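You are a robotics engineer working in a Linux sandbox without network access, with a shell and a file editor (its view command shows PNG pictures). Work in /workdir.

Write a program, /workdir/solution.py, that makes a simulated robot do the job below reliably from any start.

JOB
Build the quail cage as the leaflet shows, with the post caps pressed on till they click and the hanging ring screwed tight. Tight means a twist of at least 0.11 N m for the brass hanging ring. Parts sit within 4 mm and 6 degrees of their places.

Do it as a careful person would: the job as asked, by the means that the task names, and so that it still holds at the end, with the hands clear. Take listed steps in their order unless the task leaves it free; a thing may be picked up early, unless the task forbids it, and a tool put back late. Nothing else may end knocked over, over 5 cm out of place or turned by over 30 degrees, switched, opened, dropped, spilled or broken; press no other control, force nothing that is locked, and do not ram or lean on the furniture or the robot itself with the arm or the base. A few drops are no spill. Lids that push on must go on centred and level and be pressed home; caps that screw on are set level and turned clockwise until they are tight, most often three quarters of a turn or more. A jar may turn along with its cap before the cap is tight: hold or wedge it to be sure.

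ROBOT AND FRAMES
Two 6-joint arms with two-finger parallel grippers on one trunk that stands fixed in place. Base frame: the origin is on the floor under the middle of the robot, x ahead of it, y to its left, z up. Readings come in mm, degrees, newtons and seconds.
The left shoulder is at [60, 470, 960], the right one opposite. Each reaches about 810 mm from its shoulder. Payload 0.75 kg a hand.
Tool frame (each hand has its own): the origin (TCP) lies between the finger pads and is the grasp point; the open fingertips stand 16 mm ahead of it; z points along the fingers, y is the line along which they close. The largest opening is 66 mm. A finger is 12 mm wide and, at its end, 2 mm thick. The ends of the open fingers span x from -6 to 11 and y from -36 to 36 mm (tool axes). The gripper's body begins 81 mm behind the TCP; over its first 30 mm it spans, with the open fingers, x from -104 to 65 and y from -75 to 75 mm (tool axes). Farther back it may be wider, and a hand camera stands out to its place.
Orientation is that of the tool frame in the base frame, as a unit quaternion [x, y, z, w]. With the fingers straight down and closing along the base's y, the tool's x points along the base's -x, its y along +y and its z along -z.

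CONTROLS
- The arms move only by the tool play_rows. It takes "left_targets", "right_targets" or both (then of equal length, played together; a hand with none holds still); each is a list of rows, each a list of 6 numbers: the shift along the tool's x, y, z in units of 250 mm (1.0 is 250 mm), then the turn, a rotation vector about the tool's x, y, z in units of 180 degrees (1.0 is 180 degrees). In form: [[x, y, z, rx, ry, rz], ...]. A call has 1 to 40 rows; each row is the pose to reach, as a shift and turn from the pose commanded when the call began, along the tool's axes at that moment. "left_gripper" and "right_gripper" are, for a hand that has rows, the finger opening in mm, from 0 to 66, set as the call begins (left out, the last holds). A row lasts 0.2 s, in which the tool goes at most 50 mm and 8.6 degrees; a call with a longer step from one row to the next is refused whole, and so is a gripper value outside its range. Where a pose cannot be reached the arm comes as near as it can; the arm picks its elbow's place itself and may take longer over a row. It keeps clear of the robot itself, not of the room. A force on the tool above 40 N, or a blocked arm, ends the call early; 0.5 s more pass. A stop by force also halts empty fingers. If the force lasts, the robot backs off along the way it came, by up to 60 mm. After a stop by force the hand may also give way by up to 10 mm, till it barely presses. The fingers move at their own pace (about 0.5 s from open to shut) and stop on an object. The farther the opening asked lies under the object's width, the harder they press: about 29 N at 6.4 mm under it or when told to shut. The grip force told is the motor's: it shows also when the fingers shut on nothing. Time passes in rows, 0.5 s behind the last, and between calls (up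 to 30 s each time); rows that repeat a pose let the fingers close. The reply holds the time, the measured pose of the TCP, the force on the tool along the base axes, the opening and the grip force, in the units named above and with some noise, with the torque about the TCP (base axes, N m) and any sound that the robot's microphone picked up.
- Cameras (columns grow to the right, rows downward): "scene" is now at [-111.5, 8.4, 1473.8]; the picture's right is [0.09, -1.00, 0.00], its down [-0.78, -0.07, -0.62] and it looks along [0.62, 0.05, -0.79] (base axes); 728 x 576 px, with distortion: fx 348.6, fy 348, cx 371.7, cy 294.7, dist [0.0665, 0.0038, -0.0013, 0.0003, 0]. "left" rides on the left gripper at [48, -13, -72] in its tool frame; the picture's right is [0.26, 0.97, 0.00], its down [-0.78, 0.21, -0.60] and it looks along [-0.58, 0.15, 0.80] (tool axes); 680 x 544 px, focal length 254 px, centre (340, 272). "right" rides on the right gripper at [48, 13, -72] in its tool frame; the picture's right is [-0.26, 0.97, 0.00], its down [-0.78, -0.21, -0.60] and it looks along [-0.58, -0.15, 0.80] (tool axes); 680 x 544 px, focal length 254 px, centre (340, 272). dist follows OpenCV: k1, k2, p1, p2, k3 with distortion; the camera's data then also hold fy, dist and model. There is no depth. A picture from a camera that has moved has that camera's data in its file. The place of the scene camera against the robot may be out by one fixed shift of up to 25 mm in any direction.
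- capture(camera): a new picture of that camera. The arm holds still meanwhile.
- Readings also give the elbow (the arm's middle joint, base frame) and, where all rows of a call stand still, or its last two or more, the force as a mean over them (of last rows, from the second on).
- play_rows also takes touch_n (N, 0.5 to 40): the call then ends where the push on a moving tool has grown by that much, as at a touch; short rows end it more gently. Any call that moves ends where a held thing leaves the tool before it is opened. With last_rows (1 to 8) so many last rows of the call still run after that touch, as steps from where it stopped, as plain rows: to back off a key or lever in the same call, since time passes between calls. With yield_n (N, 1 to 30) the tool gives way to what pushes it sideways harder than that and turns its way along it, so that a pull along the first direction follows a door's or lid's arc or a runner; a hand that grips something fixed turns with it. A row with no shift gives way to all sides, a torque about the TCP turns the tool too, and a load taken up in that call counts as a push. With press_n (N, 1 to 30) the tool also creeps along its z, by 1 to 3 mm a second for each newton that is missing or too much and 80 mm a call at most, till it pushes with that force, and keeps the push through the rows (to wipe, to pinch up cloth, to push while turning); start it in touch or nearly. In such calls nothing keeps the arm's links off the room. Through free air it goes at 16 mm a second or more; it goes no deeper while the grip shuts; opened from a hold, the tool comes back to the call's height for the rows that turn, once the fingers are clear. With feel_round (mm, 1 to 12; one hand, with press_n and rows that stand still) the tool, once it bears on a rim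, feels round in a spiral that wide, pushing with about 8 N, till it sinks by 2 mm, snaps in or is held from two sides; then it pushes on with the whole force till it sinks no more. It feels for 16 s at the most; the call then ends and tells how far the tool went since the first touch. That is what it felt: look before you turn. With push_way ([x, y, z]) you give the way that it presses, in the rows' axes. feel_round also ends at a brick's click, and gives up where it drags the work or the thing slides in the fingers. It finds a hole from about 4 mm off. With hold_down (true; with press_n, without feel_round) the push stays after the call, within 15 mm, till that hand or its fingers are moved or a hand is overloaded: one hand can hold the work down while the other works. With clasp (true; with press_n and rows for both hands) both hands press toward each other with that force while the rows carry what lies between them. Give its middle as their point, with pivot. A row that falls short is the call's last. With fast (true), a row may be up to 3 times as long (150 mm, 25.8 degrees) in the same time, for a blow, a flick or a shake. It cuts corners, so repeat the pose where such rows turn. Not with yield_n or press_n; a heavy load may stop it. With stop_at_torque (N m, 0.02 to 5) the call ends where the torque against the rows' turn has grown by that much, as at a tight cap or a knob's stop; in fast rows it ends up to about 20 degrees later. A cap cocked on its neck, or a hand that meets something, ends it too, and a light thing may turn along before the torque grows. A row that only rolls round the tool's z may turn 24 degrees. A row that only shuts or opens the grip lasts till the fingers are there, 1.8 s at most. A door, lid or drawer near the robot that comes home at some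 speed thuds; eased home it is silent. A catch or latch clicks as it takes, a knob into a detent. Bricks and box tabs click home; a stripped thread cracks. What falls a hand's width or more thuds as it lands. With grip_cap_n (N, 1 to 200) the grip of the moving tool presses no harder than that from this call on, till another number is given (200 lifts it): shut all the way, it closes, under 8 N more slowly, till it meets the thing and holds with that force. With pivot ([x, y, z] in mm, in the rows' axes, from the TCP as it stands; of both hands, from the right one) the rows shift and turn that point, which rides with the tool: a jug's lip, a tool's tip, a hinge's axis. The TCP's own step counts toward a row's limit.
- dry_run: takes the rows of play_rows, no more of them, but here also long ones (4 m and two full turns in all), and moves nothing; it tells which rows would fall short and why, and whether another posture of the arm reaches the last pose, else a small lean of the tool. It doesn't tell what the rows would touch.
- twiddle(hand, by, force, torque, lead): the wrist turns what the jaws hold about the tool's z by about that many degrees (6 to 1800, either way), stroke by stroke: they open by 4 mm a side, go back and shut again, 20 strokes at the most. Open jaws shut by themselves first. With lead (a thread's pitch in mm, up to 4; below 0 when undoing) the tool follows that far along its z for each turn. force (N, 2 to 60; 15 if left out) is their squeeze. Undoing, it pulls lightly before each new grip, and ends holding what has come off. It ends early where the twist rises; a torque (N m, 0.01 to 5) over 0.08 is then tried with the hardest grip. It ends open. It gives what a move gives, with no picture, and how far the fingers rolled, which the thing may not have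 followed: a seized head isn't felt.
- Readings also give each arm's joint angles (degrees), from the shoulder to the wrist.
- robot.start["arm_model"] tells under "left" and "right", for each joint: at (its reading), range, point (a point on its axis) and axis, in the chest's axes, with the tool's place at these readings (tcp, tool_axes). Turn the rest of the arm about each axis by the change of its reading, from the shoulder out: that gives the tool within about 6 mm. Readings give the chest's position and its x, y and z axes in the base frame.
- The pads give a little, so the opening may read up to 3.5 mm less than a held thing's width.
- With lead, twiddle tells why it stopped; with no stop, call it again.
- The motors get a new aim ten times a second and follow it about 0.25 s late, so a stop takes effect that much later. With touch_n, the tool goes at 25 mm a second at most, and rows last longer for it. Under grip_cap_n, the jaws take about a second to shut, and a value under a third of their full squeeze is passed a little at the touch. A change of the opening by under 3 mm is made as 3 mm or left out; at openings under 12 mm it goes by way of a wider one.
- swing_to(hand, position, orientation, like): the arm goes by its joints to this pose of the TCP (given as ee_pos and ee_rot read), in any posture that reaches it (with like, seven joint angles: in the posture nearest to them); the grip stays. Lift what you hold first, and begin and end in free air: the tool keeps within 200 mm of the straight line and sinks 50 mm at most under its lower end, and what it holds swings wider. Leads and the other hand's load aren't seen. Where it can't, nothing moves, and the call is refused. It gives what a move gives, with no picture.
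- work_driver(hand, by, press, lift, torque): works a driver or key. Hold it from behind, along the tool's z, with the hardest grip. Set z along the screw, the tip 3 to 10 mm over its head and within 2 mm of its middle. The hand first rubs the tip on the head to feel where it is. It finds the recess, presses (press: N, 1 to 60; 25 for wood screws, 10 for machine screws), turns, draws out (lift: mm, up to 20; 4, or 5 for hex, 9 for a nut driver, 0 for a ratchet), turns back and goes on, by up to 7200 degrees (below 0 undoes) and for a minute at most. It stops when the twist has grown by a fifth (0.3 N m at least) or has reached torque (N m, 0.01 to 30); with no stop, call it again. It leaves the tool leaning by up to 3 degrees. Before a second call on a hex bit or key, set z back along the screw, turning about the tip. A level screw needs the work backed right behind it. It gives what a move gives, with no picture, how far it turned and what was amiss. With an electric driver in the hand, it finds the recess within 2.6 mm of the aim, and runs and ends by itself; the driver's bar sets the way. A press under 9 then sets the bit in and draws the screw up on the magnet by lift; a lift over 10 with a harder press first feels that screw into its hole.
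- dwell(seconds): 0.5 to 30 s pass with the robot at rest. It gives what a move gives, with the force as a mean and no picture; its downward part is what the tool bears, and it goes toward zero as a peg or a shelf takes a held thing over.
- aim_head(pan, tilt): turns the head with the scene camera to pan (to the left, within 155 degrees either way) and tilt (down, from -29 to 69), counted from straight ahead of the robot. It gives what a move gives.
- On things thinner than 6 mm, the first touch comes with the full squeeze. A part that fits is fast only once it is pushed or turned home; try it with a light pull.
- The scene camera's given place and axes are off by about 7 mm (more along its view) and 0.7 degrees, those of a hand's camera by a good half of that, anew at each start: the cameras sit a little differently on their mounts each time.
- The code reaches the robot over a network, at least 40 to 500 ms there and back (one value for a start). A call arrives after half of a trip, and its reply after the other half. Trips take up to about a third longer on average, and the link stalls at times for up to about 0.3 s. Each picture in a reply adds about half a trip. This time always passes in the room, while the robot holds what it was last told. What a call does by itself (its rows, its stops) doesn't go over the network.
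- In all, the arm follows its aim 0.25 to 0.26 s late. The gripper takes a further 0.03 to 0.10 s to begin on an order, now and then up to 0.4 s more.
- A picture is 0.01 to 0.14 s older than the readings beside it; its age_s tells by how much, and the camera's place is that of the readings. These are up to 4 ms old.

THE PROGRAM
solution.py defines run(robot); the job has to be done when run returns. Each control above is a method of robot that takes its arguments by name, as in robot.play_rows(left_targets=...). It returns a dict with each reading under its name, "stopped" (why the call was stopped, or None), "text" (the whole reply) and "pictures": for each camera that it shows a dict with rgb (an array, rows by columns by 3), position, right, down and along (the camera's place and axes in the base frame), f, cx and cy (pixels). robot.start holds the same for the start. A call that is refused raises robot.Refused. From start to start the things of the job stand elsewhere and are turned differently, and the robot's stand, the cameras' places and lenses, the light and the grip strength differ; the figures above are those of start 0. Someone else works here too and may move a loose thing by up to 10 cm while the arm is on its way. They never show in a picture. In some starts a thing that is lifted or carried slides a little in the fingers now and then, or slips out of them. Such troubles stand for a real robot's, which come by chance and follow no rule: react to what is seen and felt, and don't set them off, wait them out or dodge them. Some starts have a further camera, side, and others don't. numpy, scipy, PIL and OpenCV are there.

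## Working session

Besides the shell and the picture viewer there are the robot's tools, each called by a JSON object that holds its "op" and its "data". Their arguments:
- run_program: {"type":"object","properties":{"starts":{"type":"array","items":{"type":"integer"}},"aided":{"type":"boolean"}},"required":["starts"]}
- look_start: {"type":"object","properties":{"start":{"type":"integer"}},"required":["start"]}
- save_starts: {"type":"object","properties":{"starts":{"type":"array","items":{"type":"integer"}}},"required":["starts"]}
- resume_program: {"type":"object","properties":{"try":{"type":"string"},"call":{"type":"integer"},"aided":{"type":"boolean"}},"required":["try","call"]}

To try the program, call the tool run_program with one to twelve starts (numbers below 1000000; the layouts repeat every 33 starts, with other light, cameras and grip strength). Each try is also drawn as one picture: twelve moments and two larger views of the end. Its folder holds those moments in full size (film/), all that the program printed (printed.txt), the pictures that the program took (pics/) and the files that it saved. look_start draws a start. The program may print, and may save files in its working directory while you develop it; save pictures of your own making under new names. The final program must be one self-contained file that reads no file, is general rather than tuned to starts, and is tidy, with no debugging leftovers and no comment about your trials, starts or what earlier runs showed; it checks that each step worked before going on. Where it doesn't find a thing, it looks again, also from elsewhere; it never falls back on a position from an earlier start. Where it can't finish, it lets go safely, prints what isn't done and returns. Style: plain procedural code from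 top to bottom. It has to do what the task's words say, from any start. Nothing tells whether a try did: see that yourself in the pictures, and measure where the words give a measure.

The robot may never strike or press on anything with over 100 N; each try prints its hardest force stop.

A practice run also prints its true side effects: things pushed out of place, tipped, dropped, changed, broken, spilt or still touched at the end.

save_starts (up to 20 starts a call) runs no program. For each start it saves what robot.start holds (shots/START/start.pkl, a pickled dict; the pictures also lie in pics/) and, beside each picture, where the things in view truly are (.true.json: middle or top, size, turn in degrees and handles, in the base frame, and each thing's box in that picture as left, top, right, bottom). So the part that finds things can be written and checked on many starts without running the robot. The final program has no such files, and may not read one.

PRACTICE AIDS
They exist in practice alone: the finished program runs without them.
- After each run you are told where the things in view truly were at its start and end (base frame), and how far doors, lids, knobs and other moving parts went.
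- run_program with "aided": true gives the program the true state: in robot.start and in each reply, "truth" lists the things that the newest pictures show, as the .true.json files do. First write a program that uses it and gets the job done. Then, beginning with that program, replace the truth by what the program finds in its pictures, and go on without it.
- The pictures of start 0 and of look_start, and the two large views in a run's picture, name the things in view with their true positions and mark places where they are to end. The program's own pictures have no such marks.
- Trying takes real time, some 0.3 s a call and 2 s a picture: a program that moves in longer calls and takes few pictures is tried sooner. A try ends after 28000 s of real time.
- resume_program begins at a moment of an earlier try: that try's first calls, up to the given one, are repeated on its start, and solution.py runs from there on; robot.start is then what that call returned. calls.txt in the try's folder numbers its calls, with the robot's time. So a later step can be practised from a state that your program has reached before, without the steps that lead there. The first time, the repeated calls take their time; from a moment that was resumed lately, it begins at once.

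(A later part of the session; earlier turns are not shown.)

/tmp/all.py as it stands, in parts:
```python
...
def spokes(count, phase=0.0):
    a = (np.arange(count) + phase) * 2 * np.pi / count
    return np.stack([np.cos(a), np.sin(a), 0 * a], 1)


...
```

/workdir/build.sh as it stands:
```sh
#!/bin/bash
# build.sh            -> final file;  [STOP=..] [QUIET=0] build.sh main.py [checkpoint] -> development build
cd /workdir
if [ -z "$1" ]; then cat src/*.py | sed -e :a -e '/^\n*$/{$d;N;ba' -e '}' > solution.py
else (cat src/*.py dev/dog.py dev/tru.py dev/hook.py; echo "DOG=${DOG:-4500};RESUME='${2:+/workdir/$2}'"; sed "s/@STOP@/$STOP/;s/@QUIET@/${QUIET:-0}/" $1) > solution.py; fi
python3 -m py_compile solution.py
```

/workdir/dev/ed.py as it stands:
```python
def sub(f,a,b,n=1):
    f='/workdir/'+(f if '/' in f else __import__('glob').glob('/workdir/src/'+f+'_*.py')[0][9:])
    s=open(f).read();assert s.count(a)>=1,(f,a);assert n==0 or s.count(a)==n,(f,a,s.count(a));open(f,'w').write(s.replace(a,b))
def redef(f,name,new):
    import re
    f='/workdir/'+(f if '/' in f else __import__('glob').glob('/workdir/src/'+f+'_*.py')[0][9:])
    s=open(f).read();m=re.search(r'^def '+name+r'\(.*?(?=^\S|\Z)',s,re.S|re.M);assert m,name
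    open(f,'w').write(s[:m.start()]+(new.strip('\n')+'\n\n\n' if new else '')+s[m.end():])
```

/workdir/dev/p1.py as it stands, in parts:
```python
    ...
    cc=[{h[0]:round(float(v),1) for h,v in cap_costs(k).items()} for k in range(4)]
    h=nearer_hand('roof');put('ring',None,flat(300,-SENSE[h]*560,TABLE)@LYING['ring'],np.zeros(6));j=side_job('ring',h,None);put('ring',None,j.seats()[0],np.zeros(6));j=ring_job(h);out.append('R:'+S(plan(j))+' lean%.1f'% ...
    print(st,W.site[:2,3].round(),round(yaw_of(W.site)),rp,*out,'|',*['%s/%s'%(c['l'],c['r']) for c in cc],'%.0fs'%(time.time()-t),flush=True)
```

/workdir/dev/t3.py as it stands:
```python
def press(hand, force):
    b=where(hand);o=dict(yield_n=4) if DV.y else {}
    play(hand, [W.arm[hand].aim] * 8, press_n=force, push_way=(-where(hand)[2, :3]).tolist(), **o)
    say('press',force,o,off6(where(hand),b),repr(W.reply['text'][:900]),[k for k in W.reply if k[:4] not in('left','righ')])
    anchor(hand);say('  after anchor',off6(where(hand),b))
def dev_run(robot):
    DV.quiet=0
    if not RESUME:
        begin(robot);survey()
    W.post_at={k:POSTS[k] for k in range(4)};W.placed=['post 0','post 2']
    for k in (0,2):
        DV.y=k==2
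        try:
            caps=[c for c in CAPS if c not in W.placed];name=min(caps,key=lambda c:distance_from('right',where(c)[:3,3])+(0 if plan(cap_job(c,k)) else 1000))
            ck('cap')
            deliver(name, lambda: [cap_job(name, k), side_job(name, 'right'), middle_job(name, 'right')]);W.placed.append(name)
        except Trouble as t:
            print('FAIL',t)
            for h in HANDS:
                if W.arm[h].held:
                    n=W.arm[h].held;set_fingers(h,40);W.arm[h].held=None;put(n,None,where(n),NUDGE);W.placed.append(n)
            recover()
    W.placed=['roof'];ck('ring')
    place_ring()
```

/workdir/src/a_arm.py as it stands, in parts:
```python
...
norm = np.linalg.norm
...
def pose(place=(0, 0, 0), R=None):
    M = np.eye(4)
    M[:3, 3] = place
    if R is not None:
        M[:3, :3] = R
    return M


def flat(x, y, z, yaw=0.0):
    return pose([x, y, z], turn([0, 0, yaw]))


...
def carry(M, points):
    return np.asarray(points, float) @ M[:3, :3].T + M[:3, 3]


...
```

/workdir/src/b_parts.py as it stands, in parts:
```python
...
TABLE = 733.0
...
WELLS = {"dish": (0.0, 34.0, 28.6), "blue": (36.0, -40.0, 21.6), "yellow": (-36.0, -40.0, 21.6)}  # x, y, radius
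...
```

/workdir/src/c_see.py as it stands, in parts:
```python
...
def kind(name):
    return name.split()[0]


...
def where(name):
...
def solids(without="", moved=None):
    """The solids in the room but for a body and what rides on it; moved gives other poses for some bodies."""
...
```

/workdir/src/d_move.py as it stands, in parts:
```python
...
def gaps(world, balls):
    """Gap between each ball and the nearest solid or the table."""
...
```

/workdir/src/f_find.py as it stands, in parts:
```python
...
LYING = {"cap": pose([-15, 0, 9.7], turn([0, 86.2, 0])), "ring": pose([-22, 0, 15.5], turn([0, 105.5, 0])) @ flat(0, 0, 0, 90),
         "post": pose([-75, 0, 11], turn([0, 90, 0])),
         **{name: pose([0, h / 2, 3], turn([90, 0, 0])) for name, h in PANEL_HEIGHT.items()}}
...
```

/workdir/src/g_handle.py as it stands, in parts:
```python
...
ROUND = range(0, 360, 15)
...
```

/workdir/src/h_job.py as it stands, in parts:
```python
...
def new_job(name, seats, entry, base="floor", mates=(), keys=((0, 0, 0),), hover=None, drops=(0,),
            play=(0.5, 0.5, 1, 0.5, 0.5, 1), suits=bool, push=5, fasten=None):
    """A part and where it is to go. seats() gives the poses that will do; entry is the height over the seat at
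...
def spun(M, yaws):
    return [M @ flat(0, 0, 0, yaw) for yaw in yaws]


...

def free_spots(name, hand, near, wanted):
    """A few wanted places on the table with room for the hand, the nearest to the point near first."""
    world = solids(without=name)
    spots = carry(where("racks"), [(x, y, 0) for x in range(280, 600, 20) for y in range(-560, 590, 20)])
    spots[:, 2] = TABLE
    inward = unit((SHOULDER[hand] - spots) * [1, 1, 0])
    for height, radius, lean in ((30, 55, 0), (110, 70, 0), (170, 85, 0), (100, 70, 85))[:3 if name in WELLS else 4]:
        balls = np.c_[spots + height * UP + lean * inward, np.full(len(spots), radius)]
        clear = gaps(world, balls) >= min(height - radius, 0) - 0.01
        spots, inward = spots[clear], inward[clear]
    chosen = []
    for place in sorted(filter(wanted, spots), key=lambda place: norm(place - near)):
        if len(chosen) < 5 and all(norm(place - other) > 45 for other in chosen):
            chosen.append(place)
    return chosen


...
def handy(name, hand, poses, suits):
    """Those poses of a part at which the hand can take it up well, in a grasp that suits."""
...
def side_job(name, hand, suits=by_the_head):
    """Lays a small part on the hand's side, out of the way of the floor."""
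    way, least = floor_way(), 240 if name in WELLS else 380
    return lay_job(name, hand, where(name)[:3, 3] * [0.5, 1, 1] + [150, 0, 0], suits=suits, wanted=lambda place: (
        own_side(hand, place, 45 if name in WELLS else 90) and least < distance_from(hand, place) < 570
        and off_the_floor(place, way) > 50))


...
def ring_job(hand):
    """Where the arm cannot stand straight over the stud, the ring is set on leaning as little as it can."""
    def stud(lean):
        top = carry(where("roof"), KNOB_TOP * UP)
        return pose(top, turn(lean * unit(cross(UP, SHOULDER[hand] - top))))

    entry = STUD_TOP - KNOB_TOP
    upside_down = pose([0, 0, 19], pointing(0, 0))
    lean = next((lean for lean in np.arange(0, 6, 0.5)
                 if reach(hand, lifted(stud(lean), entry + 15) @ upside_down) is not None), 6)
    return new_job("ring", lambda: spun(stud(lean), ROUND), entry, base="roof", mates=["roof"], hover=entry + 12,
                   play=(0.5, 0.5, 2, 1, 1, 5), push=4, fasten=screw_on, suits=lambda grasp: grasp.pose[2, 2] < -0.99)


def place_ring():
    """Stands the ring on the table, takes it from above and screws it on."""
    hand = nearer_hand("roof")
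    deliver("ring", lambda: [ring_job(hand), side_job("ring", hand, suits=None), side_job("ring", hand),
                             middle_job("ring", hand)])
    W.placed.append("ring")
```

```bash
cd /workdir; cat > /tmp/e.py <<'EOF'
exec(open('/workdir/dev/ed.py').read())
redef('h','free_spots','''
def free_spots(name, hand, near, wanted):
    """A few wanted places on the table with room for the hand, the nearest to the point near first."""
    world, chosen = solids(without=name), []
    spots = carry(where("racks"), [(x, y, 0) for x in range(280, 600, 20) for y in range(-560, 590, 20)])
    spots[:, 2] = TABLE
    needed = np.array([(x, y, 16, 15) for x, y, _ in 34 * spokes(10)]
                      + [(0, 0, 21, 20), (0, 0, 56, 55), (0, 0, 110, 70), (0, 0, 170, 85)])
    for place in sorted(filter(wanted, spots), key=lambda place: norm(place - near)):
        if len(chosen) < 5 and all(norm(place - other) > 45 for other in chosen):
            if gaps(world, needed + [*place, 0]).min() > 0:
                chosen.append(place)
    return chosen
''')
redef('h','lay_job','''
def from_above(grasp):
    return grasp.pose[2, 2] < -0.99


def lay_job(name, hand, near, wanted, suits):
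    """Puts a small part on a free spot, so that the hand can take it again in a grasp that suits."""
    rest = pose()
    if name not in WELLS and suits is not from_above:
        rests = spun(LYING[kind(name)], (0, 180) if name == "ring" else ROUND)
        rest = max(rests, key=lambda M: M[2, :2] @ where(name)[2, :2])
    seats = [flat(*place, yaw) @ rest for place in free_spots(name, hand, near, wanted) for yaw in range(0, 360, 30)]
    return new_job(name, cache(lambda: seats if name in WELLS else handy(name, hand, seats, suits)), 0.0, base=None,
                   hover=35, play=(2, 2, 0.2, 0.2, 0.2, 5))
''')
sub('h','side_job("ring", hand, suits=None)','side_job("ring", hand, from_above)')
sub('h','suits=lambda grasp: grasp.pose[2, 2] < -0.99)','suits=from_above)')
sub('dev/p1.py',"side_job('ring',h,None)","side_job('ring',h,from_above)")
EOF
python3 /tmp/e.py; DOG=1500 ./build.sh dev/t3.py; for s in 2 6 14 17; do rm -f /tmp/log.txt /tmp/*.pkl; timeout 550 python3 dev/fake.py $s 2>&1 | tail -5; grep -E 'plan|CK|Trace|Error' /tmp/log.txt | cut -c1-150 | tail -3; done;rm -f /tmp/*.pkl /tmp/o_*.jpg /tmp/log.txt
```

```text
[171] FINISHED
[107 178s] plan ring ('right', 1.85, 'tilt', 60, 'w', 33.2, array([ 0. ,  0. , 31.3]), 'drop', 0)
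[126 213s] plan ring ('right', 1.44, 'tilt', 0, 'w', 23.6, array([0., 0., 9.]), 'drop', 0)
[171 300s] CK end wall 14 cpu 17
[9] FAIL no grasp brings the cap 3 to its place
[9] FAIL no grasp brings the cap 3 to its place
[113] FINISHED
[48 92s] plan ring ('right', 1.83, 'tilt', 60, 'w', 33.2, array([ 0. ,  0. , 31.3]), 'drop', 0)
[68 129s] plan ring ('right', 1.85, 'tilt', 0, 'w', 23.6, array([0., 0., 9.]), 'drop', 0)
[113 218s] CK end wall 8 cpu 10
[154] FINISHED
[90 156s] plan ring ('right', 2.71, 'tilt', 54, 'w', 33.2, array([ 0. ,  0. , 31.3]), 'drop', 0)
[109 191s] plan ring ('right', 1.48, 'tilt', 0, 'w', 23.6, array([0., 0., 9.]), 'drop', 0)
[154 280s] CK end wall 9 cpu 11
[57] FAIL no grasp brings the cap 3 to its place
[78] END Trouble('no grasp brings the ring to its place')
[78 127s] plan ring None
[78 127s] Traceback (most recent call last):
[78 127s] CK end wall 8 cpu 10
```

{"op": "run_program", "data": {"starts": [2,6,14,22,31], "aided": true}}

```text
start 2: the program ran to its end; ended at 117 s after 47 calls; force stops 0; side effects: none; picture: runs/012_start2/film.png
truly, at the start (base frame, mm): cage floor middle [562.0, 17.0, 748.0], turned 88.0 degrees; yellow seed cup middle [388.0, 94.0, 749.0], turned -115.0 degrees; blue grit cup middle [307.0, -64.0, 749.0], turned -83.0 degrees; white sand dish middle [377.0, 7.0, 749.0], turned 174.0 degrees; grooved corner post middle [395.0, -190.0, 828.0], turned -90.0 degrees; grooved corner post middle [460.0, -190.0, 828.0], turned -90.0 degrees; grooved corner post middle [525.0, -190.0, 828.0], turned -90.0 degrees; grooved corner post middle [590.0, -190.0, 828.0], turned -90.0 degrees; red feeding gate middle [360.0, 250.0, 762.0], turned -90.0 degrees; teal cage door middle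 [420.0, 250.0, 785.0], turned -90.0 degrees; barred wall panel middle [480.0, 250.0, 808.0], turned -90.0 degrees; barred wall panel middle [540.0, 250.0, 808.0], turned -90.0 degrees; barred wall panel middle [600.0, 250.0, 808.0], turned -90.0 degrees; domed cage roof middle [519.0, -356.0, 775.0], turned 171.0 degrees; brass post cap middle [496.0, -126.0, 744.0], turned -37.0 degrees; brass post cap middle [347.0, -126.0, 744.0], turned 32.0 degrees
truly, at the end (base frame, mm): cage floor middle [562.0, 17.0, 748.0], turned 88.0 degrees; yellow seed cup middle [388.0, 94.0, 749.0], turned -115.0 degrees; blue grit cup middle [307.0, -64.0, 749.0], turned -83.0 degrees; white sand dish middle [377.0, 7.0, 749.0], turned 174.0 degrees; grooved corner post middle [395.0, -190.0, 828.0], turned -90.0 degrees; grooved corner post middle [460.0, -190.0, 828.0], turned -90.0 degrees; grooved corner post middle [525.0, -190.0, 828.0], turned -90.0 degrees; grooved corner post middle [590.0, -190.0, 828.0], turned -90.0 degrees; red feeding gate middle [360.0, 250.0, 762.0], turned -90.0 degrees; teal cage door middle [420.0, 250.0, 785.0], turned -90.0 degrees; barred wall panel middle [480.0, 250.0, 808.0], turned -90.0 degrees; barred wall panel middle [540.0, 250.0, 808.0], turned -90.0 degrees; barred wall panel middle [600.0, 250.0, 808.0], turned -90.0 degrees; domed cage roof middle [519.0, -356.0, 775.0], turned 171.0 degrees; brass post cap middle [496.0, -126.0, 744.0], turned -37.0 degrees; brass post cap middle [347.0, -126.0, 744.0], turned 32.0 degrees
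[47] END Trouble('not found: ring')

start 6: the program ran to its end; ended at 501 s after 329 calls; force stops 0; side effects: none; picture: runs/012_start6/film.png
truly, at the start (base frame, mm): cage floor middle [555.0, 104.0, 748.0], turned -42.0 degrees; yellow seed cup middle [293.0, -192.0, 749.0], turned 74.0 degrees; blue grit cup middle [349.0, 186.0, 749.0], turned -172.0 degrees; white sand dish middle [360.0, 62.0, 749.0], turned -178.0 degrees; grooved corner post middle [395.0, -90.0, 828.0], turned -90.0 degrees; grooved corner post middle [460.0, -90.0, 828.0], turned -90.0 degrees; grooved corner post middle [525.0, -90.0, 828.0], turned -90.0 degrees; grooved corner post middle [590.0, -90.0, 828.0], turned -90.0 degrees; red feeding gate middle [360.0, 350.0, 762.0], turned -90.0 degrees; teal cage door middle [420.0, 350.0, 785.0], turned -90.0 degrees; barred wall panel middle [480.0, 350.0, 808.0], turned -90.0 degrees; barred wall panel middle [540.0, 350.0, 808.0], turned -90.0 degrees; barred wall panel middle [600.0, 350.0, 808.0], turned -90.0 degrees; domed cage roof middle [447.0, -352.0, 775.0], turned -171.0 degrees; brass post cap middle [636.0, -244.0, 744.0], turned -45.0 degrees; brass post cap middle [295.0, -107.0, 744.0], turned 78.0 degrees
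truly, at the end (base frame, mm): cage floor middle [555.0, 104.0, 748.0], turned -42.0 degrees; yellow seed cup middle [293.0, -192.0, 749.0], turned 74.0 degrees; blue grit cup middle [349.0, 186.0, 749.0], turned -172.0 degrees; white sand dish middle [363.0, 68.0, 749.0], turned 179.0 degrees; grooved corner post middle [299.0, -76.0, 744.0], turned 27.0 degrees; grooved corner post middle [458.0, -90.0, 828.0], turned -85.0 degrees; grooved corner post middle [508.0, -73.0, 824.0], turned -92.0 degrees; grooved corner post middle [590.0, -90.0, 828.0], turned -90.0 degrees; red feeding gate middle [360.0, 350.0, 762.0], turned -90.0 degrees; teal cage door middle [420.0, 350.0, 785.0], turned -90.0 degrees; barred wall panel middle [480.0, 350.0, 808.0], turned -90.0 degrees; barred wall panel middle [540.0, 350.0, 808.0], turned -90.0 degrees; barred wall panel middle [600.0, 350.0, 808.0], turned -90.0 degrees; domed cage roof middle [447.0, -352.0, 775.0], turned -171.0 degrees; brass post cap middle [636.0, -244.0, 744.0], turned -45.0 degrees; brass post cap middle [299.0, -108.0, 744.0], turned -11.0 degrees
[131] FAIL the cap 3 does not go into its place
[283] FAIL the cap 1 does not go into its place
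[329] END Trouble('no grasp brings the ring to its place')

start 14: the program ran to its end; ended at 558 s after 289 calls; force stops 1, the hardest at 40 N; side effects: none; picture: runs/012_start14/film.png
truly, at the start (base frame, mm): cage floor middle [507.0, 10.0, 748.0], turned -159.0 degrees; yellow seed cup middle [289.0, 74.0, 749.0], turned 106.0 degrees; blue grit cup middle [304.0, 251.0, 749.0], turned 173.0 degrees; white sand dish middle [320.0, -46.0, 749.0], turned -20.0 degrees; grooved corner post middle [395.0, -190.0, 828.0], turned -90.0 degrees; grooved corner post middle [460.0, -190.0, 828.0], turned -90.0 degrees; grooved corner post middle [525.0, -190.0, 828.0], turned -90.0 degrees; grooved corner post middle [590.0, -190.0, 828.0], turned -90.0 degrees; red feeding gate middle [360.0, 250.0, 762.0], turned -90.0 degrees; teal cage door middle [420.0, 250.0, 785.0], turned -90.0 degrees; barred wall panel middle [480.0, 250.0, 808.0], turned -90.0 degrees; barred wall panel middle [540.0, 250.0, 808.0], turned -90.0 degrees; barred wall panel middle [600.0, 250.0, 808.0], turned -90.0 degrees; domed cage roof middle [524.0, -441.0, 775.0], turned 114.0 degrees; brass post cap middle [314.0, -313.0, 744.0], turned -123.0 degrees; brass post cap middle [340.0, -456.0, 744.0], turned 94.0 degrees
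truly, at the end (base frame, mm): cage floor middle [507.0, 10.0, 748.0], turned -159.0 degrees; yellow seed cup middle [289.0, 74.0, 749.0], turned 106.0 degrees; blue grit cup middle [304.0, 251.0, 749.0], turned 173.0 degrees; white sand dish middle [320.0, -46.0, 749.0], turned -20.0 degrees; grooved corner post middle [399.0, -249.0, 756.0], turned -90.0 degrees; grooved corner post middle [460.0, -190.0, 828.0], turned -90.0 degrees; grooved corner post middle [536.0, -285.0, 765.0], turned 176.0 degrees; grooved corner post middle [590.0, -190.0, 828.0], turned -90.0 degrees; red feeding gate middle [360.0, 250.0, 762.0], turned -90.0 degrees; teal cage door middle [420.0, 250.0, 785.0], turned -90.0 degrees; barred wall panel middle [480.0, 250.0, 808.0], turned -90.0 degrees; barred wall panel middle [540.0, 250.0, 808.0], turned -90.0 degrees; barred wall panel middle [600.0, 250.0, 808.0], turned -90.0 degrees; domed cage roof middle [524.0, -443.0, 775.0], turned 114.0 degrees; brass post cap middle [314.0, -313.0, 744.0], turned -123.0 degrees; brass post cap middle [273.0, -164.0, 744.0], turned 101.0 degrees
[152] FAIL the cap 1 does not go into its place
[262] FAIL the cap 0 does not go into its place
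[289] END Trouble('no grasp brings the ring to its place')

start 22: the program ran to its end; ended at 791 s after 432 calls; force stops 0; side effects: none; picture: runs/012_start22/film.png
truly, at the start (base frame, mm): cage floor middle [516.0, 24.0, 748.0], turned -94.0 degrees; yellow seed cup middle [293.0, -22.0, 749.0], turned 5.0 degrees; blue grit cup middle [525.0, 449.0, 749.0], turned 56.0 degrees; white sand dish middle [301.0, -134.0, 749.0], turned 3.0 degrees; grooved corner post middle [395.0, -190.0, 828.0], turned -90.0 degrees; grooved corner post middle [460.0, -190.0, 828.0], turned -90.0 degrees; grooved corner post middle [525.0, -190.0, 828.0], turned -90.0 degrees; grooved corner post middle [590.0, -190.0, 828.0], turned -90.0 degrees; red feeding gate middle [360.0, 250.0, 762.0], turned -90.0 degrees; teal cage door middle [420.0, 250.0, 785.0], turned -90.0 degrees; barred wall panel middle [480.0, 250.0, 808.0], turned -90.0 degrees; barred wall panel middle [540.0, 250.0, 808.0], turned -90.0 degrees; barred wall panel middle [600.0, 250.0, 808.0], turned -90.0 degrees; domed cage roof middle [498.0, -370.0, 775.0], turned 81.0 degrees; brass post cap middle [334.0, -297.0, 744.0], turned 92.0 degrees; brass post cap middle [475.0, -141.0, 744.0], turned -38.0 degrees
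truly, at the end (base frame, mm): cage floor middle [516.0, 24.0, 748.0], turned -94.0 degrees; yellow seed cup middle [293.0, -22.0, 749.0], turned 5.0 degrees; white sand dish middle [301.0, -134.0, 749.0], turned 3.0 degrees; grooved corner post middle [394.0, -189.0, 828.0], turned -88.0 degrees; grooved corner post middle [460.0, -190.0, 828.0], turned -90.0 degrees; grooved corner post middle [554.0, -114.0, 771.0], turned -4.0 degrees; grooved corner post middle [592.0, -190.0, 828.0], turned -90.0 degrees; red feeding gate middle [360.0, 250.0, 762.0], turned -90.0 degrees; teal cage door middle [420.0, 250.0, 785.0], turned -90.0 degrees; barred wall panel middle [480.0, 250.0, 808.0], turned -90.0 degrees; barred wall panel middle [540.0, 250.0, 808.0], turned -90.0 degrees; barred wall panel middle [600.0, 248.0, 809.0], turned -90.0 degrees; domed cage roof middle [506.0, -371.0, 775.0], turned -98.0 degrees; brass post cap middle [560.0, -25.0, 780.0], turned -7.0 degrees; brass post cap middle [460.0, -153.0, 743.0], turned -91.0 degrees; brass post cap middle [286.0, -418.0, 744.0], turned -63.0 degrees
[159] FAIL the cap 1 does not go into its place
[291] FAIL the cap 0 does not go into its place
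[432] FINISHED

start 31: the program ran to its end; ended at 773 s after 441 calls; force stops 0; side effects: none; picture: runs/012_start31/film.png
truly, at the start (base frame, mm): cage floor middle [569.0, 63.0, 748.0], turned 1.0 degrees; yellow seed cup middle [407.0, 203.0, 749.0], turned 116.0 degrees; blue grit cup middle [315.0, 152.0, 749.0], turned -151.0 degrees; white sand dish middle [292.0, -24.0, 749.0], turned -163.0 degrees; grooved corner post middle [395.0, -90.0, 828.0], turned -90.0 degrees; grooved corner post middle [460.0, -90.0, 828.0], turned -90.0 degrees; grooved corner post middle [525.0, -90.0, 828.0], turned -90.0 degrees; grooved corner post middle [590.0, -90.0, 828.0], turned -90.0 degrees; red feeding gate middle [360.0, 350.0, 762.0], turned -90.0 degrees; teal cage door middle [420.0, 350.0, 785.0], turned -90.0 degrees; barred wall panel middle [480.0, 350.0, 808.0], turned -90.0 degrees; barred wall panel middle [540.0, 350.0, 808.0], turned -90.0 degrees; barred wall panel middle [600.0, 350.0, 808.0], turned -90.0 degrees; domed cage roof middle [495.0, -320.0, 775.0], turned -92.0 degrees; brass post cap middle [412.0, 92.0, 744.0], turned 44.0 degrees; brass post cap middle [308.0, -185.0, 744.0], turned 83.0 degrees
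truly, at the end (base frame, mm): cage floor middle [569.0, 63.0, 748.0], turned 1.0 degrees; yellow seed cup middle [407.0, 203.0, 749.0], turned 116.0 degrees; blue grit cup middle [319.0, 155.0, 749.0], turned -150.0 degrees; grooved corner post middle [361.0, -158.0, 744.0], turned 102.0 degrees; grooved corner post middle [460.0, -90.0, 828.0], turned -90.0 degrees; grooved corner post middle [530.0, 0.0, 774.0], turned -64.0 degrees; grooved corner post middle [590.0, -90.0, 828.0], turned -90.0 degrees; red feeding gate middle [360.0, 350.0, 762.0], turned -90.0 degrees; teal cage door middle [420.0, 350.0, 785.0], turned -90.0 degrees; barred wall panel middle [480.0, 350.0, 808.0], turned -90.0 degrees; barred wall panel middle [540.0, 350.0, 808.0], turned -90.0 degrees; barred wall panel middle [600.0, 350.0, 808.0], turned -90.0 degrees; domed cage roof middle [521.0, -348.0, 775.0], turned -85.0 degrees; brass post cap middle [412.0, 92.0, 744.0], turned 44.0 degrees; brass post cap middle [535.0, -60.0, 758.0], turned -161.0 degrees; brass hanging ring middle [527.0, -176.0, 742.0], turned 43.0 degrees
[191] FAIL the cap 3 does not go into its place
[321] FAIL the cap 2 does not go into its place
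[441] END Trouble('the ring has slipped out')
```

```bash
cd /workdir; python3 dev/lg.py 012_start22 30 160 m p | cut -c1-210 | head -120
```

```text
31 r [397.9 -194.5 954.3] err [-0.7 0.9 -0.3 0. 0.1 -0.3] F [-9.3, -5.3, 0.3] 
33 try slid cap 1 [-0.2 -0.3 0.6 5.5 -0.3 -0.]
33 lr f=78 p0=80 p2=82 cap1=86 cap 1:[-0.1 -1.2 1.3 2. -0.4 0.1] | F[2.7 3. ] post 2[ 1. -1. 0.2]t0/0.4
34 r [398.5 -193.6 942.6] err [0. 0.3 0.7 0.2 -0.2 0.1] F [-9.4, -5.3, 0.7] 
36 lr f=78 p0=84 p2=86 cap1=97 | F[2.4 2.6] post 2[ 1.4 -0.5 0.1]t0/0.4
37 r [398.8 -193.6 940.5] err [0.6 0.8 2.8 0.3 -0.2 -0.1] F [-5.9, -2.3, 1.6] 
38 r [398.8 -193.6 940.5] err [-0.9 -0.2 -2. -0.2 0.4 0.] F [1.7, 1.5, 3.6] 
39 r [398.8 -193.6 940.5] err [1. 0.1 0.1 -0.1 -0.2 0.3] F [-1.5, -0.2, -5.9] 
40 r [398.8 -193.6 940.5] err [1.1 0.4 1.6 0.2 -0.2 -0.1] F [10.3, 5.5, -2.0] 
41 r [398.8 -193.6 937.] err [0. -0.3 -1.1 -0.1 0.3 0.2] F [2.4, 1.2, 4.5] 
42 r [398.8 -193.6 933.5] err [0.3 -0.3 -0.9 -0. 0.4 -0.1] F [2.6, 0.2, 4.3] c
43 r [398.8 -193.6 930.] err [0.3 -0.6 -0.8 -0.1 0.4 -0.2] F [2.6, 1.3, 4.9] c
44 r [398.8 -193.6 926.5] err [-0.3 -0.8 -0.4 -0.1 0.3 -0.1] F [2.4, -0.5, 5.2] c
45 r [398.8 -193.6 923.] err [0.5 1.1 2.1 0.2 0.2 -0.4] F [3.1, -0.4, 7.3] c
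46 r [398.8 -193.6 920.5] err [0.9 1.7 4.6 0.6 -0.1 -0.3] F [1.2, 1.1, 9.7] c
47 r [398.8 -193.6 918.] err [1.3 2. 6.9 0.9 -0.3 -0.5] F [3.4, 1.2, 12.9] c
47 lowered to 4.5
48 press 14 {} [1.8 0.1 -1. 0.3 -0.5 -0.2] "clock: 91.1\nleft_ee_pos: [411.6, -118.9, 987.0]\nleft_ee_rot: [0.633, -0.623, 0.279, 0.365]\nleft_force: [-1.0, 2.3, 0.8]\nleft_mean force: [-2.19, 2.56, 0.33]\nleft
49 anchor right [-0.11 0.07 0. 0.1 0.01 -0.5]
49 after anchor [2.4 -0.4 -1.4 0.4 -0.7 -0.1]
50 press 22 {} [6.7 4.4 -0.4 2.1 -1.4 -1.] "clock: 94.3\nleft_ee_pos: [411.6, -119.0, 986.7]\nleft_ee_rot: [0.633, -0.623, 0.279, 0.365]\nleft_force: [-1.8, 1.2, 0.2]\nleft_mean force: [-1.99, 2.18, 0.2]\nleft_
51 anchor right [-0.02 0.1 -0.01 0.2 -0.01 0.4]
51 after anchor [7. 4.5 -0.7 2.2 -1. -1.4]
52 press 30 {} [8.7 5.1 -4.7 2.7 -2.1 -1.1] "clock: 97.6\nleft_ee_pos: [411.5, -119.0, 986.5]\nleft_ee_rot: [0.633, -0.623, 0.279, 0.365]\nleft_force: [-1.6, 1.6, 0.0]\nleft_mean force: [-1.77, 2.16, 0.51]\nlef
53 anchor right [0.01 1.09 0.31 -0.21 0.08 0.4]
53 after anchor [5.7 4. -14.9 2.1 -0.5 -1.2]
54 r [398.8 -193.6 947.5] err [-1.2 0.1 0.4 0. 0.1 -0.] F [-1.4, -0.6, -7.6] c
55 r [398.8 -193.6 942.5] err [0.7 -0.9 -0.6 0.2 -0. -0.2] F [2.7, 1.4, 5.8] 
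57 try slid cap 1 [-0. -6.6 7.1 -2.7 0.1 -0.]
57 lr f=77 p0=54 p2=88 cap1=48 cap 1:[-0.5 -7.6 3.9 0.9 0.1 -0.1] | F[2.1 2.2] post 2[ 1.6 -0.3 0.1]t0/0.2
58 r [401.8 -187.2 935.5] err [1.3 -0.2 -0.2 0.3 0.1 -0.1] F [-9.1, -4.4, 0.7] 
59 r [401.8 -187.2 935.5] err [-0.4 0.8 -0.7 -0.4 0.1 0.1] F [12.2, 4.0, -2.7] 
60 r [401.8 -187.2 935.5] err [0.2 -0.5 -0.9 -0.2 0.2 -0.2] F [10.9, 5.9, -3.1] 
61 r [401.8 -187.2 931.1] err [0.7 -0.7 0.7 -0.1 -0.3 -0.2] F [2.5, 1.1, 4.2] c
62 r [401.8 -187.2 927.6] err [-1. -0.4 0.9 0.1 0.1 -0.3] F [3.6, 1.2, 3.6] c
63 r [401.8 -187.2 924.1] err [0.2 -0.2 1.4 -0.1 -0.1 -0.2] F [-10.2, -5.3, 0.0] c
64 r [401.8 -187.2 920.6] err [-0. 0. 0.7 0.1 -0.1 -0.2] F [3.2, 1.3, 4.3] c
65 r [401.8 -187.2 917.1] err [0.6 0.6 3.5 0.4 -0.3 -0.3] F [3.5, 0.0, 7.3] c
66 r [401.8 -187.2 914.6] err [0.6 0.9 5.9 0.6 -0.4 -0.3] F [2.9, 0.2, 10.8] c
67 r [401.8 -187.2 912.1] err [0.7 1. 8.3 0.7 -0.9 0.1] F [0.4, -0.5, 12.4] c
67 lowered to 4.9
68 press 14 {} [2.5 0.7 -6.7 0.2 -0.3 -0.2] "clock: 117.7\nleft_ee_pos: [411.4, -119.2, 985.5]\nleft_ee_rot: [0.634, -0.623, 0.278, 0.365]\nleft_force: [-1.3, 0.9, 0.6]\nleft_mean force: [-1.07, 1.3, 0.21]\nlef
69 anchor right [-0.01 0.06 -0. 0.1 0.01 0.]
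69 after anchor [2.6 0.8 -6.9 0.2 -0.2 -0.3]
70 press 22 {} [8.3 4.4 -1.3 2.1 -2.1 -0.9] "clock: 120.9\nleft_ee_pos: [411.6, -119.4, 985.2]\nleft_ee_rot: [0.633, -0.623, 0.278, 0.365]\nleft_force: [-0.3, 1.3, 0.6]\nleft_mean force: [-0.98, 1.48, 0.14]\nle
71 anchor right [0.02 0.03 0.06 0.21 -0.12 -0.1]
71 after anchor [8.4 4.6 -1.6 2.2 -2.1 -1.]
72 press 30 {} [10.6 6.2 -0.3 3.1 -2.4 -1.5] "clock: 124.2\nleft_ee_pos: [411.6, -119.4, 985.1]\nleft_ee_rot: [0.633, -0.623, 0.278, 0.365]\nleft_force: [-1.2, 1.3, 0.7]\nleft_mean force: [-0.88, 1.13, 0.19]\nl
73 anchor right [-0.03 0.11 -0.03 0.32 0.01 -0.1]
73 after anchor [11.2 6.5 -0.4 3.3 -2.3 -1.6]
74 r [401.8 -187.2 942.5] err [0.1 -0.9 -0.3 0. -0. -0.] F [-1.8, -1.2, -8.0] c
75 r [401.8 -187.2 937.5] err [-0.6 -0.4 1. 0.1 -0.1 0.1] F [2.5, 0.0, 4.3] 
76 l [337.2 -130.5 1005.4] err [1.1 0. -0.3 0. -0.2 -0.] F [9.8, -17.0, 2.1] 
78 try slid cap 1 [-0. 4.7 2.9 -1.4 -0. -0.]
78 lr f=76 p0=76 p2=87 cap1=39 | F[1.9 2.5] post 2[ 2. -0.3 0.2]t0/0.5
79 l [407.9 -111.8 968.8] err [-2. -0.3 -0.4 0.1 0. -0.3] F [2.0, -0.7, 3.6] 
81 try slid cap 1 [-0. 5.9 0. -17.5 0. 0.]
81 lr f=72 p0=77 p2=87 cap1=26 | F[1.5 2.6] post 2[ 1.7 -0.4 0.1]t0/0.2
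82 l [306.7 -115.7 1120.7] err [-1.5 -2.1 3.2 -0.7 -0.4 -0.5] F [0.6, -1.8, -4.6] 
84 try slid cap 1 [-0.2 16. 3.7 -29.7 -0.3 0.2]
84 lr f=84 p0=73 p2=99 cap1=47 cap 1:[-0.3 3.5 3.2 -3.1 -0.5 -0.1] | F[2.2 2.3] post 2[ 1. -0.1 0.1]t0/0.2
85 r [401.3 -189. 931.7] err [-0.6 0.2 -0.8 0.1 0.3 0.2] F [2.0, 2.4, 3.6] 
86 r [401.3 -189. 931.7] err [-0.7 -0.8 -0.7 -0.1 0.2 -0.2] F [7.7, 4.4, -5.0] 
87 r [401.3 -189. 931.7] err [0.4 -0.3 0.5 -0.2 -0.1 -0.1] F [-10.1, -4.4, -0.3] 
88 r [401.3 -189. 928.2] err [-1.1 -0.6 -0.8 -0. -0.1 -0.1] F [2.7, -0.2, 5.4] 
89 r [401.3 -189. 924.7] err [-1.4 -0.4 -1.5 -0.3 0.3 0.] F [-8.6, -3.5, 1.3] c
90 r [401.3 -189. 921.2] err [-0.3 0.1 -0. -0. 0.3 -0.2] F [2.9, 0.3, 4.5] c
91 r [401.3 -189. 917.7] err [0.1 0.2 0.4 -0.1 0.2 -0.2] F [2.4, 0.7, 3.9] c
92 r [401.3 -189. 914.2] err [0.8 0.1 -0.1 -0.1 0.2 -0.4] F [2.2, 1.3, 4.0] c
93 r [401.3 -189. 911.7] err [0.5 0.3 0.3 0. 0.2 -0.2] F [1.7, 1.8, 4.0] c
93 lowered to 0.3
94 press 14 {} [2.7 1.6 -1.8 1.3 -0.1 -1.] "clock: 157.8\nleft_ee_pos: [302.0, -119.1, 1131.2]\nleft_ee_rot: [-0.565, 0.714, -0.407, -0.077]\nleft_force: [2.7, -6.3, -0.2]\nleft_mean force: [2.83, -6.34, -0.27]
95 SOUND ['heard: thud']
95 anchor right [-0. 0.04 -0.01 0. 0.02 -0.1]
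95 after anchor [2.6 1.6 -2. 1.3 -0.2 -0.9]
96 press 22 {} [6.5 4.6 -0.4 2.2 -1.4 -1.] "clock: 161.0\nleft_ee_pos: [302.0, -119.1, 1132.1]\nleft_ee_rot: [-0.565, 0.713, -0.408, -0.077]\nleft_force: [3.3, -6.5, -0.6]\nleft_mean force: [2.7, -6.48, -0.15]\
97 anchor right [0.01 0.05 0.05 0.28 -0.09 0.1]
97 after anchor [6.8 4.9 -0.5 2.3 -1.2 -1.3]
98 press 30 {} [6.5 4.3 -0.4 2.7 -0.2 -1.7] "clock: 164.3\nleft_ee_pos: [301.4, -119.1, 1133.1]\nleft_ee_rot: [-0.565, 0.713, -0.408, -0.077]\nleft_force: [3.3, -6.7, 0.1]\nleft_mean force: [2.81, -6.42, 0.18]\
99 anchor right [0. 0.06 0.02 0.3 -0.08 0.1]
99 after anchor [6.9 4.6 -0.6 2.8 -0. -2.]
100 r [401.3 -189. 913.1] err [0. 0.5 0.7 0.1 -0.1 0.] F [1.9, 0.3, -7.1] c
102 try slid cap 1 [0. -3.4 -12. 6.2 -0. 0.]
102 lr f=87 p0=48 p2=98 cap1=33 | F[2.5 2.6] post 0[ 2.8 1.5 -5.5]t3/1.4 post 2[ 1. -0.4 0. ]t0/0.4
103 l [396.8 -102.2 917.4] err [0.2 0.8 -3. 0.2 0.4 -0.1] F [0.7, -1.9, 2.4] 
105 lr f=79 p0=67 p2=94 | F[2.1 2.7] post 0[ 2.4 -0.2 -6.5]t3/1.7 post 2[ 1.6 -0.3 0. ]t0/0.4
107 l [264. -146.1 1049.3] err [-0. -0.2 5.7 -0.4 -0.4 -0.2] F [0.4, -2.0, -4.2] 
109 try slid cap 1 [-0.3 1.5 26.5 -6.2 -0. -0.1]
109 lr f=80 p0=85 p2=86 cap1=7 | F[2.5 2.6] post 0[ 1.4 -0.2 -8.6]t2/2.0 post 2[ 1.3 -0.2 -0.1]t0/0.6
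110 r [403.8 -188.5 913.6] err [-0.9 0.1 -0.6 0.1 0. 0.3] F [-9.6, -3.7, 0.7] c
111 r [403.8 -188.5 911.1] err [0.3 0.2 0.4 -0.1 -0.1 -0.] F [3.5, 0.2, 3.9] c
111 lowered to -0.2
112 press 14 {} [2. 4.2 -3. 1.4 -0.5 -0.6] "clock: 185.7\nleft_ee_pos: [261.6, -148.6, 1058.5]\nleft_ee_rot: [-0.45, 0.759, -0.461, 0.096]\nleft_force: [1.8, -4.1, -3.1]\nleft_mean force: [1.16, -4.01, -3.63]\n
113 anchor right [0.01 0.04 0.03 0.19 0. -0.1]
113 after anchor [1.9 4.4 -3.1 1.5 -0.5 -0.7]
114 press 22 {} [5. 5.3 -1.2 2.2 -0.6 -1.1] "clock: 188.9\nleft_ee_pos: [261.4, -148.5, 1060.2]\nleft_ee_rot: [-0.45, 0.758, -0.463, 0.096]\nleft_force: [1.6, -5.1, -2.9]\nleft_mean force: [1.19, -5.15, -2.74]\
115 anchor right [0.01 0.06 0.02 0.2 0.03 0.3]
115 after anchor [5. 5.6 -1.3 2.3 -0.2 -1.4]
116 press 30 {} [6.7 6.5 -1.9 3. -0.9 -1.6] "clock: 192.2\nleft_ee_pos: [261.5, -148.5, 1061.7]\nleft_ee_rot: [-0.449, 0.758, -0.464, 0.096]\nleft_force: [0.8, -4.7, -3.2]\nleft_mean force: [0.87, -3.38, -3.17]
117 anchor right [0.05 0.09 0.01 0.2 0.08 0.8]
117 after anchor [6.3 7.1 -2.2 3.1 -0.1 -2.1]
118 r [403.8 -188.5 912.5] err [0.2 0.8 -0.1 0.1 -0.1 -0.3] F [-0.4, 0.9, -7.9] c
119 l [406.1 -90.8 955.5] err [1.4 1.2 -5.1 0.5 0.5 0.2] F [-7.7, 7.2, 1.2] 
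121 try slid cap 1 [0.1 -1. -15.7 5.5 -0. 0.]
121 lr f=83 p0=91 p2=83 cap1=5 | F[2.2 3.1] post 0[ 0. -1.5 -5.5]t3/2.2 post 2[ 0.1 0.4 -0.1]t0/1.4
124 l [333.4 -145.1 999.7] err [0. -1.8 1.8 -0.2 -0. -0.2] F [-4.2, 14.6, -2.6] 
126 try slid cap 1 [-0.2 -1.1 13.9 -3.4 0. -0.]
126 lr f=79 p0=57 p2=88 cap1=14 | F[1.4 2.6] post 0[ 0.1 0. -8.5]t3/2.3 post 2[ 0.7 0.8 -0.2]t0/1.4
129 l [401.1 -99. 985.4] err [2.1 0.6 -1.2 0.2 -0.3 0.3] F [10.1, -12.2, -1.4] 
131 try slid cap 1 [0.1 -4. -1.3 -32.4 0.2 -0.5]
131 lr f=75 p0=89 p2=74 cap1=48 cap 1:[-0.4 3. -6.4 -3.9 -0. -0.3] | F[0.6 2.6] post 0[ -0.4 -0.7 -10.4]t2/2.1 post 2[ 1.8 0.9 -0.2]t0/1.3
132 r [404.1 -193.5 916.6] err [-1. 0. -1. -0.1 0.3 0.1] F [-1.2, 0.8, 2.3] c
132 lowered to -2.0
133 press 14 {} [5. 3.5 -6.2 1.7 -0.5 -0.8] "clock: 230.9\nleft_ee_pos: [404.8, -99.0, 988.3]\nleft_ee_rot: [0.84, -0.312, 0.172, 0.409]\nleft_force: [10.8, -13.4, -1.1]\nleft_mean force: [11.27, -13.87, -0.69]
134 anchor right [0.01 0.03 0. 0.1 -0.01 -0.1]
134 after anchor [5.1 3.7 -6.2 1.7 -0.5 -0.8]
135 press 22 {} [5.4 4.1 -0.3 2.1 -0.5 -1.3] "clock: 234.2\nleft_ee_pos: [404.9, -98.7, 989.3]\nleft_ee_rot: [0.84, -0.312, 0.172, 0.41]\nleft_force: [6.1, -8.9, -2.0]\nleft_mean force: [8.45, -10.2, -1.32]\nle
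136 anchor right [0. 0.08 -0.03 0.11 0.1 0.2]
136 after anchor [5.4 4.3 -0.4 2.2 -0.2 -1.4]
137 press 30 {} [5.6 0.6 -0.2 2. 1. -2.3] "clock: 237.4\nleft_ee_pos: [405.0, -98.2, 990.2]\nleft_ee_rot: [0.839, -0.312, 0.173, 0.411]\nleft_force: [7.0, -7.3, -0.9]\nleft_mean force: [6.56, -7.92, -1.64]\nlef
```

```bash
cd /workdir; for s in 6 14 22 31; do echo == $s; grep -E "SOUND|STOPPED|lowered|^\[[0-9]+ [0-9]+s\] press" runs/012_start$s/log.txt | sed -E 's/ +/ /g; s/"clock.*//' | awk '{printf "%s; ", $0}' | sed -E 's/ [0-9]+s\]//g' | cut -c1-1500; echo; done; grep -m1 "press 22" runs/012_start22/log.txt | cut -c1-1500
```

```text
== 6
[50 lowered to 3.3; [51 press 14 {} [ 0.7 3.4 -0.3 1.2 -0.4 -0. ] ; [53 press 22 {} [ 3. 4.9 -5.6 2.2 -0.4 -0.5] ; [55 press 30 {} [ 4.2 8. -1.5 3.6 -1.1 -0.7] ; [74 lowered to 14.6; [87 lowered to 14.4; [95 lowered to 15.2; [104 lowered to 16.1; [124 lowered to 4.3; [125 press 14 {} [ 0.1 1.3 -0.5 1. 0.1 -0.1] ; [127 press 22 {} [ 2. 3.7 -2.9 1.9 0.5 -0.8] ; [129 press 30 {} [ 4.7 5.6 -7.7 2.9 -0.7 -0.7] ; [132 SOUND ['heard: thud']; [170 lowered to 2.3; [171 press 14 {'yield_n': 4} [ 1.5 1.6 -2.3 0.9 -0.7 -0.1] ; [173 press 22 {'yield_n': 4} [ 5.4 4.8 -3.1 2.2 -2. -0.4] ; [175 press 30 {'yield_n': 4} [ 5.1 8.5 -7.2 2.9 -2. -0.4] ; [194 lowered to 5.5; [195 press 14 {'yield_n': 4} [ 2.2 2.5 -0.2 0.9 -0.8 0.1] ; [197 press 22 {'yield_n': 4} [ 6.5 4.9 -0.5 2.4 -2.2 -0.6] ; [199 press 30 {'yield_n': 4} [ 8. 6.7 -1. 3.2 -3.1 -0.5] ; [216 lowered to 3.2; [217 press 14 {'yield_n': 4} [ 2.1 1.6 -0.3 0.8 -0.9 -0.1] ; [219 press 22 {'yield_n': 4} [ 2.6 5.7 -2.3 2.6 -1.2 -0.3] ; [221 press 30 {'yield_n': 4} [ 3.9 8.4 -1.5 3.4 -1.8 -0.1] ; [233 lowered to 9.9; [234 press 14 {'yield_n': 4} [ 1.8 2. -0.6 1.3 -0.7 -0.2] ; [236 press 22 {'yield_n': 4} [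 2.6 5.8 -3.8 2.6 -1.3 -0.2] ; [238 press 30 {'yield_n': 4} [ 3.7 8.2 -1.6 3.5 -1.8 -0.1] ; [255 lowered to 4.3; [256 press 14 {'yield_n': 4} [ 1.1 1.5 -0.9 0.9 -0.2 -0.2] ; [258 press 22 {'yield_n': 4} [ 2.6 6.3 -1.3 2.6 -1.6 -0.1] ; [260 press 30 {'yield_n': 4} [ 3.2 7.8 -0.5 3.7 -1.2 -0.2] ; [276 lowered to 6.1; [277 press 14 {'yield_n': 

== 14
[51 lowered to 1.3; [52 press 14 {} [ 1.2 0.8 -1. 0.6 -0.6 -0.1] ; [54 press 22 {} [ 3.1 4.9 -2.2 2. -0.8 -0.8] ; [56 press 30 {} [ 4.7 7.6 -5.8 2.7 -1.5 -0.5] ; [74 lowered to -1.2; [75 press 14 {} [ 1.6 6.1 -15.9 1.4 -0.6 -0.7] ; [77 press 22 {} [ 2.2 9.8 -7.5 2.1 -0.7 -0.7] ; [79 press 30 {} [ -1.1 -0.8 -48.7 -0.6 0.1 0.5] ; [94 lowered to 0.6; [95 press 14 {} [ -0.6 -1. -47.2 -0.3 0. 0.1] ; [97 press 22 {} [ -1. -1.4 -48.1 -0.4 0.2 0.1] ; [99 press 30 {} [ 3.6 7.1 -20.9 1.7 -1.8 0.6] ; [115 lowered to 0.1; [116 press 14 {} [ -0.8 -1.6 -47.3 -0.4 0.1 -0.1] ; [118 press 22 {} [ -0.6 -1.5 -48.3 -0.4 0.1 -0. ] ; [120 press 30 {} [ 2.5 6.8 -18.3 1.7 -1.5 0.5] ; [135 lowered to 0.6; [136 press 14 {} [ -0.8 -0.7 -48.1 -0.2 -0. -0.1] ; [138 press 22 {} [ 0. -1.1 -48.2 -0.4 0.1 -0.1] ; [140 press 30 {} [ 0.8 9.6 -16.2 1.9 -1.5 0.8] ; [145 lowered to -3.2; [146 press 14 {} [ 0.7 -1.3 -46.2 -0.1 -0.3 0. ] ; [148 press 22 {} [ 0. -1.1 -48.3 -0.4 0.3 -0. ] ; [150 STOPPED play_rows stopped in row 8 (right hand): the force on the tool passed its limit at 40 N (the readings are from after the stop); the commanded pose is now the measured one; [150 press 30 {} [ 3.3 6.3 -13.3 1.8 -1.5 0.3] ; [153 SOUND ['heard: thud']; [180 lowered to 3.2; [181 press 14 {'yield_n': 4} [ 1.9 1.2 -3.6 0.8 -0.6 -0.3] ; [183 press 22 {'yield_n': 4} [ 5.2 3.4 -4.3 1.9 -1.7 -0.6] ; [185 press 30 {'yield_n': 4} [ 5.9 6.7 -2.6 2.9 -1.7 -0.8] ; [204 lowered to 13.5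; [218 lowered to 14.6; [235 lowered to 14.4; [249

== 22
[47 lowered to 4.5; [48 press 14 {} [ 1.8 0.1 -1. 0.3 -0.5 -0.2] ; [50 press 22 {} [ 6.7 4.4 -0.4 2.1 -1.4 -1. ] ; [52 press 30 {} [ 8.7 5.1 -4.7 2.7 -2.1 -1.1] ; [67 lowered to 4.9; [68 press 14 {} [ 2.5 0.7 -6.7 0.2 -0.3 -0.2] ; [70 press 22 {} [ 8.3 4.4 -1.3 2.1 -2.1 -0.9] ; [72 press 30 {} [10.6 6.2 -0.3 3.1 -2.4 -1.5] ; [93 lowered to 0.3; [94 press 14 {} [ 2.7 1.6 -1.8 1.3 -0.1 -1. ] ; [95 SOUND ['heard: thud']; [96 press 22 {} [ 6.5 4.6 -0.4 2.2 -1.4 -1. ] ; [98 press 30 {} [ 6.5 4.3 -0.4 2.7 -0.2 -1.7] ; [111 lowered to -0.2; [112 press 14 {} [ 2. 4.2 -3. 1.4 -0.5 -0.6] ; [114 press 22 {} [ 5. 5.3 -1.2 2.2 -0.6 -1.1] ; [116 press 30 {} [ 6.7 6.5 -1.9 3. -0.9 -1.6] ; [132 lowered to -2.0; [133 press 14 {} [ 5. 3.5 -6.2 1.7 -0.5 -0.8] ; [135 press 22 {} [ 5.4 4.1 -0.3 2.1 -0.5 -1.3] ; [137 press 30 {} [ 5.6 0.6 -0.2 2. 1. -2.3] ; [152 lowered to 0.8; [153 press 14 {} [ 3.3 1. -10.5 1.3 -0.3 -0.8] ; [155 press 22 {} [ 5.1 4.3 -0.1 2.1 -0.6 -1.1] ; [157 press 30 {} [ 6.6 2. -0.4 2.4 0.9 -2.5] ; [195 lowered to 2.7; [196 press 14 {'yield_n': 4} [ 3.3 -0.1 -0.6 0.8 -0.8 -0.4] ; [198 press 22 {'yield_n': 4} [ 5.7 2.5 -3.6 2.1 -1.3 -1. ] ; [200 press 30 {'yield_n': 4} [ 7.9 4.1 -0.6 3.4 -1.5 -1.1] ; [216 lowered to 14.7; [244 lowered to 2.2; [245 press 14 {'yield_n': 4} [ 2.2 1.2 0. 1.1 -0.3 -0.6] ; [247 press 22 {'yield_n': 4} [ 5.4 2.4 -0.3 2.3 -0.7 -1.2] ; [249 press 30 {'yield_n': 4} [ 7.7 1.9 -2.3 2.8 -2. -1.1] ; [264 lowered to 14.4; [276 lowered to 14.6; [290 lowered t

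== 31
[65 lowered to 0.7; [66 press 14 {} [ 2.1 2.5 -2.5 1. -0.7 -0.2] ; [68 press 22 {} [ 4.2 5.1 -3.7 2.1 -1.2 -0.5] ; [70 press 30 {} [ 3.8 9.3 -4.4 3.1 -1. -0.7] ; [87 lowered to 3.3; [88 press 14 {} [ 1.2 2.7 -0.5 0.9 -0.3 -0.4] ; [90 press 22 {} [ 3.5 5.9 -1.8 2.4 -0.6 -1. ] ; [92 press 30 {} [ 5.3 8.6 -3.2 3.4 -1.2 -1. ] ; [119 lowered to 0.5; [120 press 14 {} [ 3.6 3.8 -26.1 1.3 -0.5 -1.1] ; [122 press 22 {} [ 0.1 3.9 -37.2 0.6 0.2 -0.5] ; [124 press 30 {} [ -0.6 2. -43.3 0. 0.3 -0.2] ; [141 lowered to -0.7; [142 press 14 {} [ 1.4 -2.4 -47.2 -0.6 -0.2 -0.1] ; [144 press 22 {} [ 0.4 -1. -47.8 -0.6 -0. 0.1] ; [146 press 30 {} [ -1. -0.8 -41.9 -0. 0.3 -0.2] ; [167 lowered to -1.0; [168 press 14 {} [ 0.3 -0.9 -47.9 -0.8 -0.1 0.4] ; [170 press 22 {} [ 0.9 -0.9 -47.7 -0.5 -0.1 0. ] ; [172 press 30 {} [ -0.7 -0.2 -39.5 0.2 -0.1 0.1] ; [184 lowered to -1.6; [185 press 14 {} [ 0.4 -1. -48.1 -0.9 -0. 0.1] ; [187 press 22 {} [ 0.2 -0.8 -47.6 -0.5 0.1 0.2] ; [189 press 30 {} [ -0.5 0.1 -38.3 0.3 0.1 -0.3] ; [192 SOUND ['heard: thud, thud, thud']; [226 lowered to -0.1; [227 press 14 {'yield_n': 4} [ -0.7 -1.2 -38.7 -0.4 0.5 0.2] ; [229 press 22 {'yield_n': 4} [ -0.4 -0.6 -48.4 -0.4 0.1 0.1] ; [231 press 30 {'yield_n': 4} [ -4. -2.4 -52.1 -0.8 0.8 0.1] ; [246 lowered to 0.6; [247 press 14 {'yield_n': 4} [ 0.6 0.1 -47.3 -0.2 -0.1 -0. ] ; [249 press 22 {'yield_n': 4} [ -1.5 -1. -49.9 -0.6 0.3 0.2] ; [251 press 30 {'yield_n': 4} [ 1.1 1.2 -38.1 0.6 0.3 -0.3] ; [265 lowered to -2.6; [266 pre

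[50 94s] press 22 {} [ 6.7  4.4 -0.4  2.1 -1.4 -1. ] "clock: 94.3\nleft_ee_pos: [411.6, -119.0, 986.7]\nleft_ee_rot: [0.633, -0.623, 0.279, 0.365]\nleft_force: [-1.8, 1.2, 0.2]\nleft_mean force: [-1.99, 2.18, 0.2]\nleft_wrist_torque: [-0.02, -0.05, -0.03]\nleft_opening: 65.9\nleft_finger_force: 0.1\nleft_joint angles: [49.0, 49.4, 0.0, 42.1, 47.3, 56.0, 124.0]\nleft_elbow: [235.0, 269.0, 1110.1]\nright_ee_pos: [392.3, -184.5, 910.3]\nright_ee_rot: [0.685, -0.618, -0.261, -0.284]\nright_force: [0.8, 0.0, 26.2]\nright_mean force: [0.23, -0.6, 19.64]\nright_wrist_torque: [0.06, 0.49, 0.26]\nright_opening: 19.9\nright_finger_force: 32.7\nright_joint angles: [23.2, 13.6, 0.0, 115.0, 60.1, 49.2, -113.3]\nright_elbow: [177.9, -418.9, 1238.1]\nright joints allow a turn about the tool's z of: [290.0, -60.0]\nchest position: [-0.3, 0.1, 960.1]\nchest axes: [[1.0, 0.0, 0.0003], [0.0, 1.0, -0.0001], [-0.0003, 0.0001, 1.0]]\nhead pan, tilt: [-6.0, 57.9]" ['stopped', 'text', 'clock', 'chest position', 'chest axes', 'head pan, tilt', 'truth', 'pictures']
```

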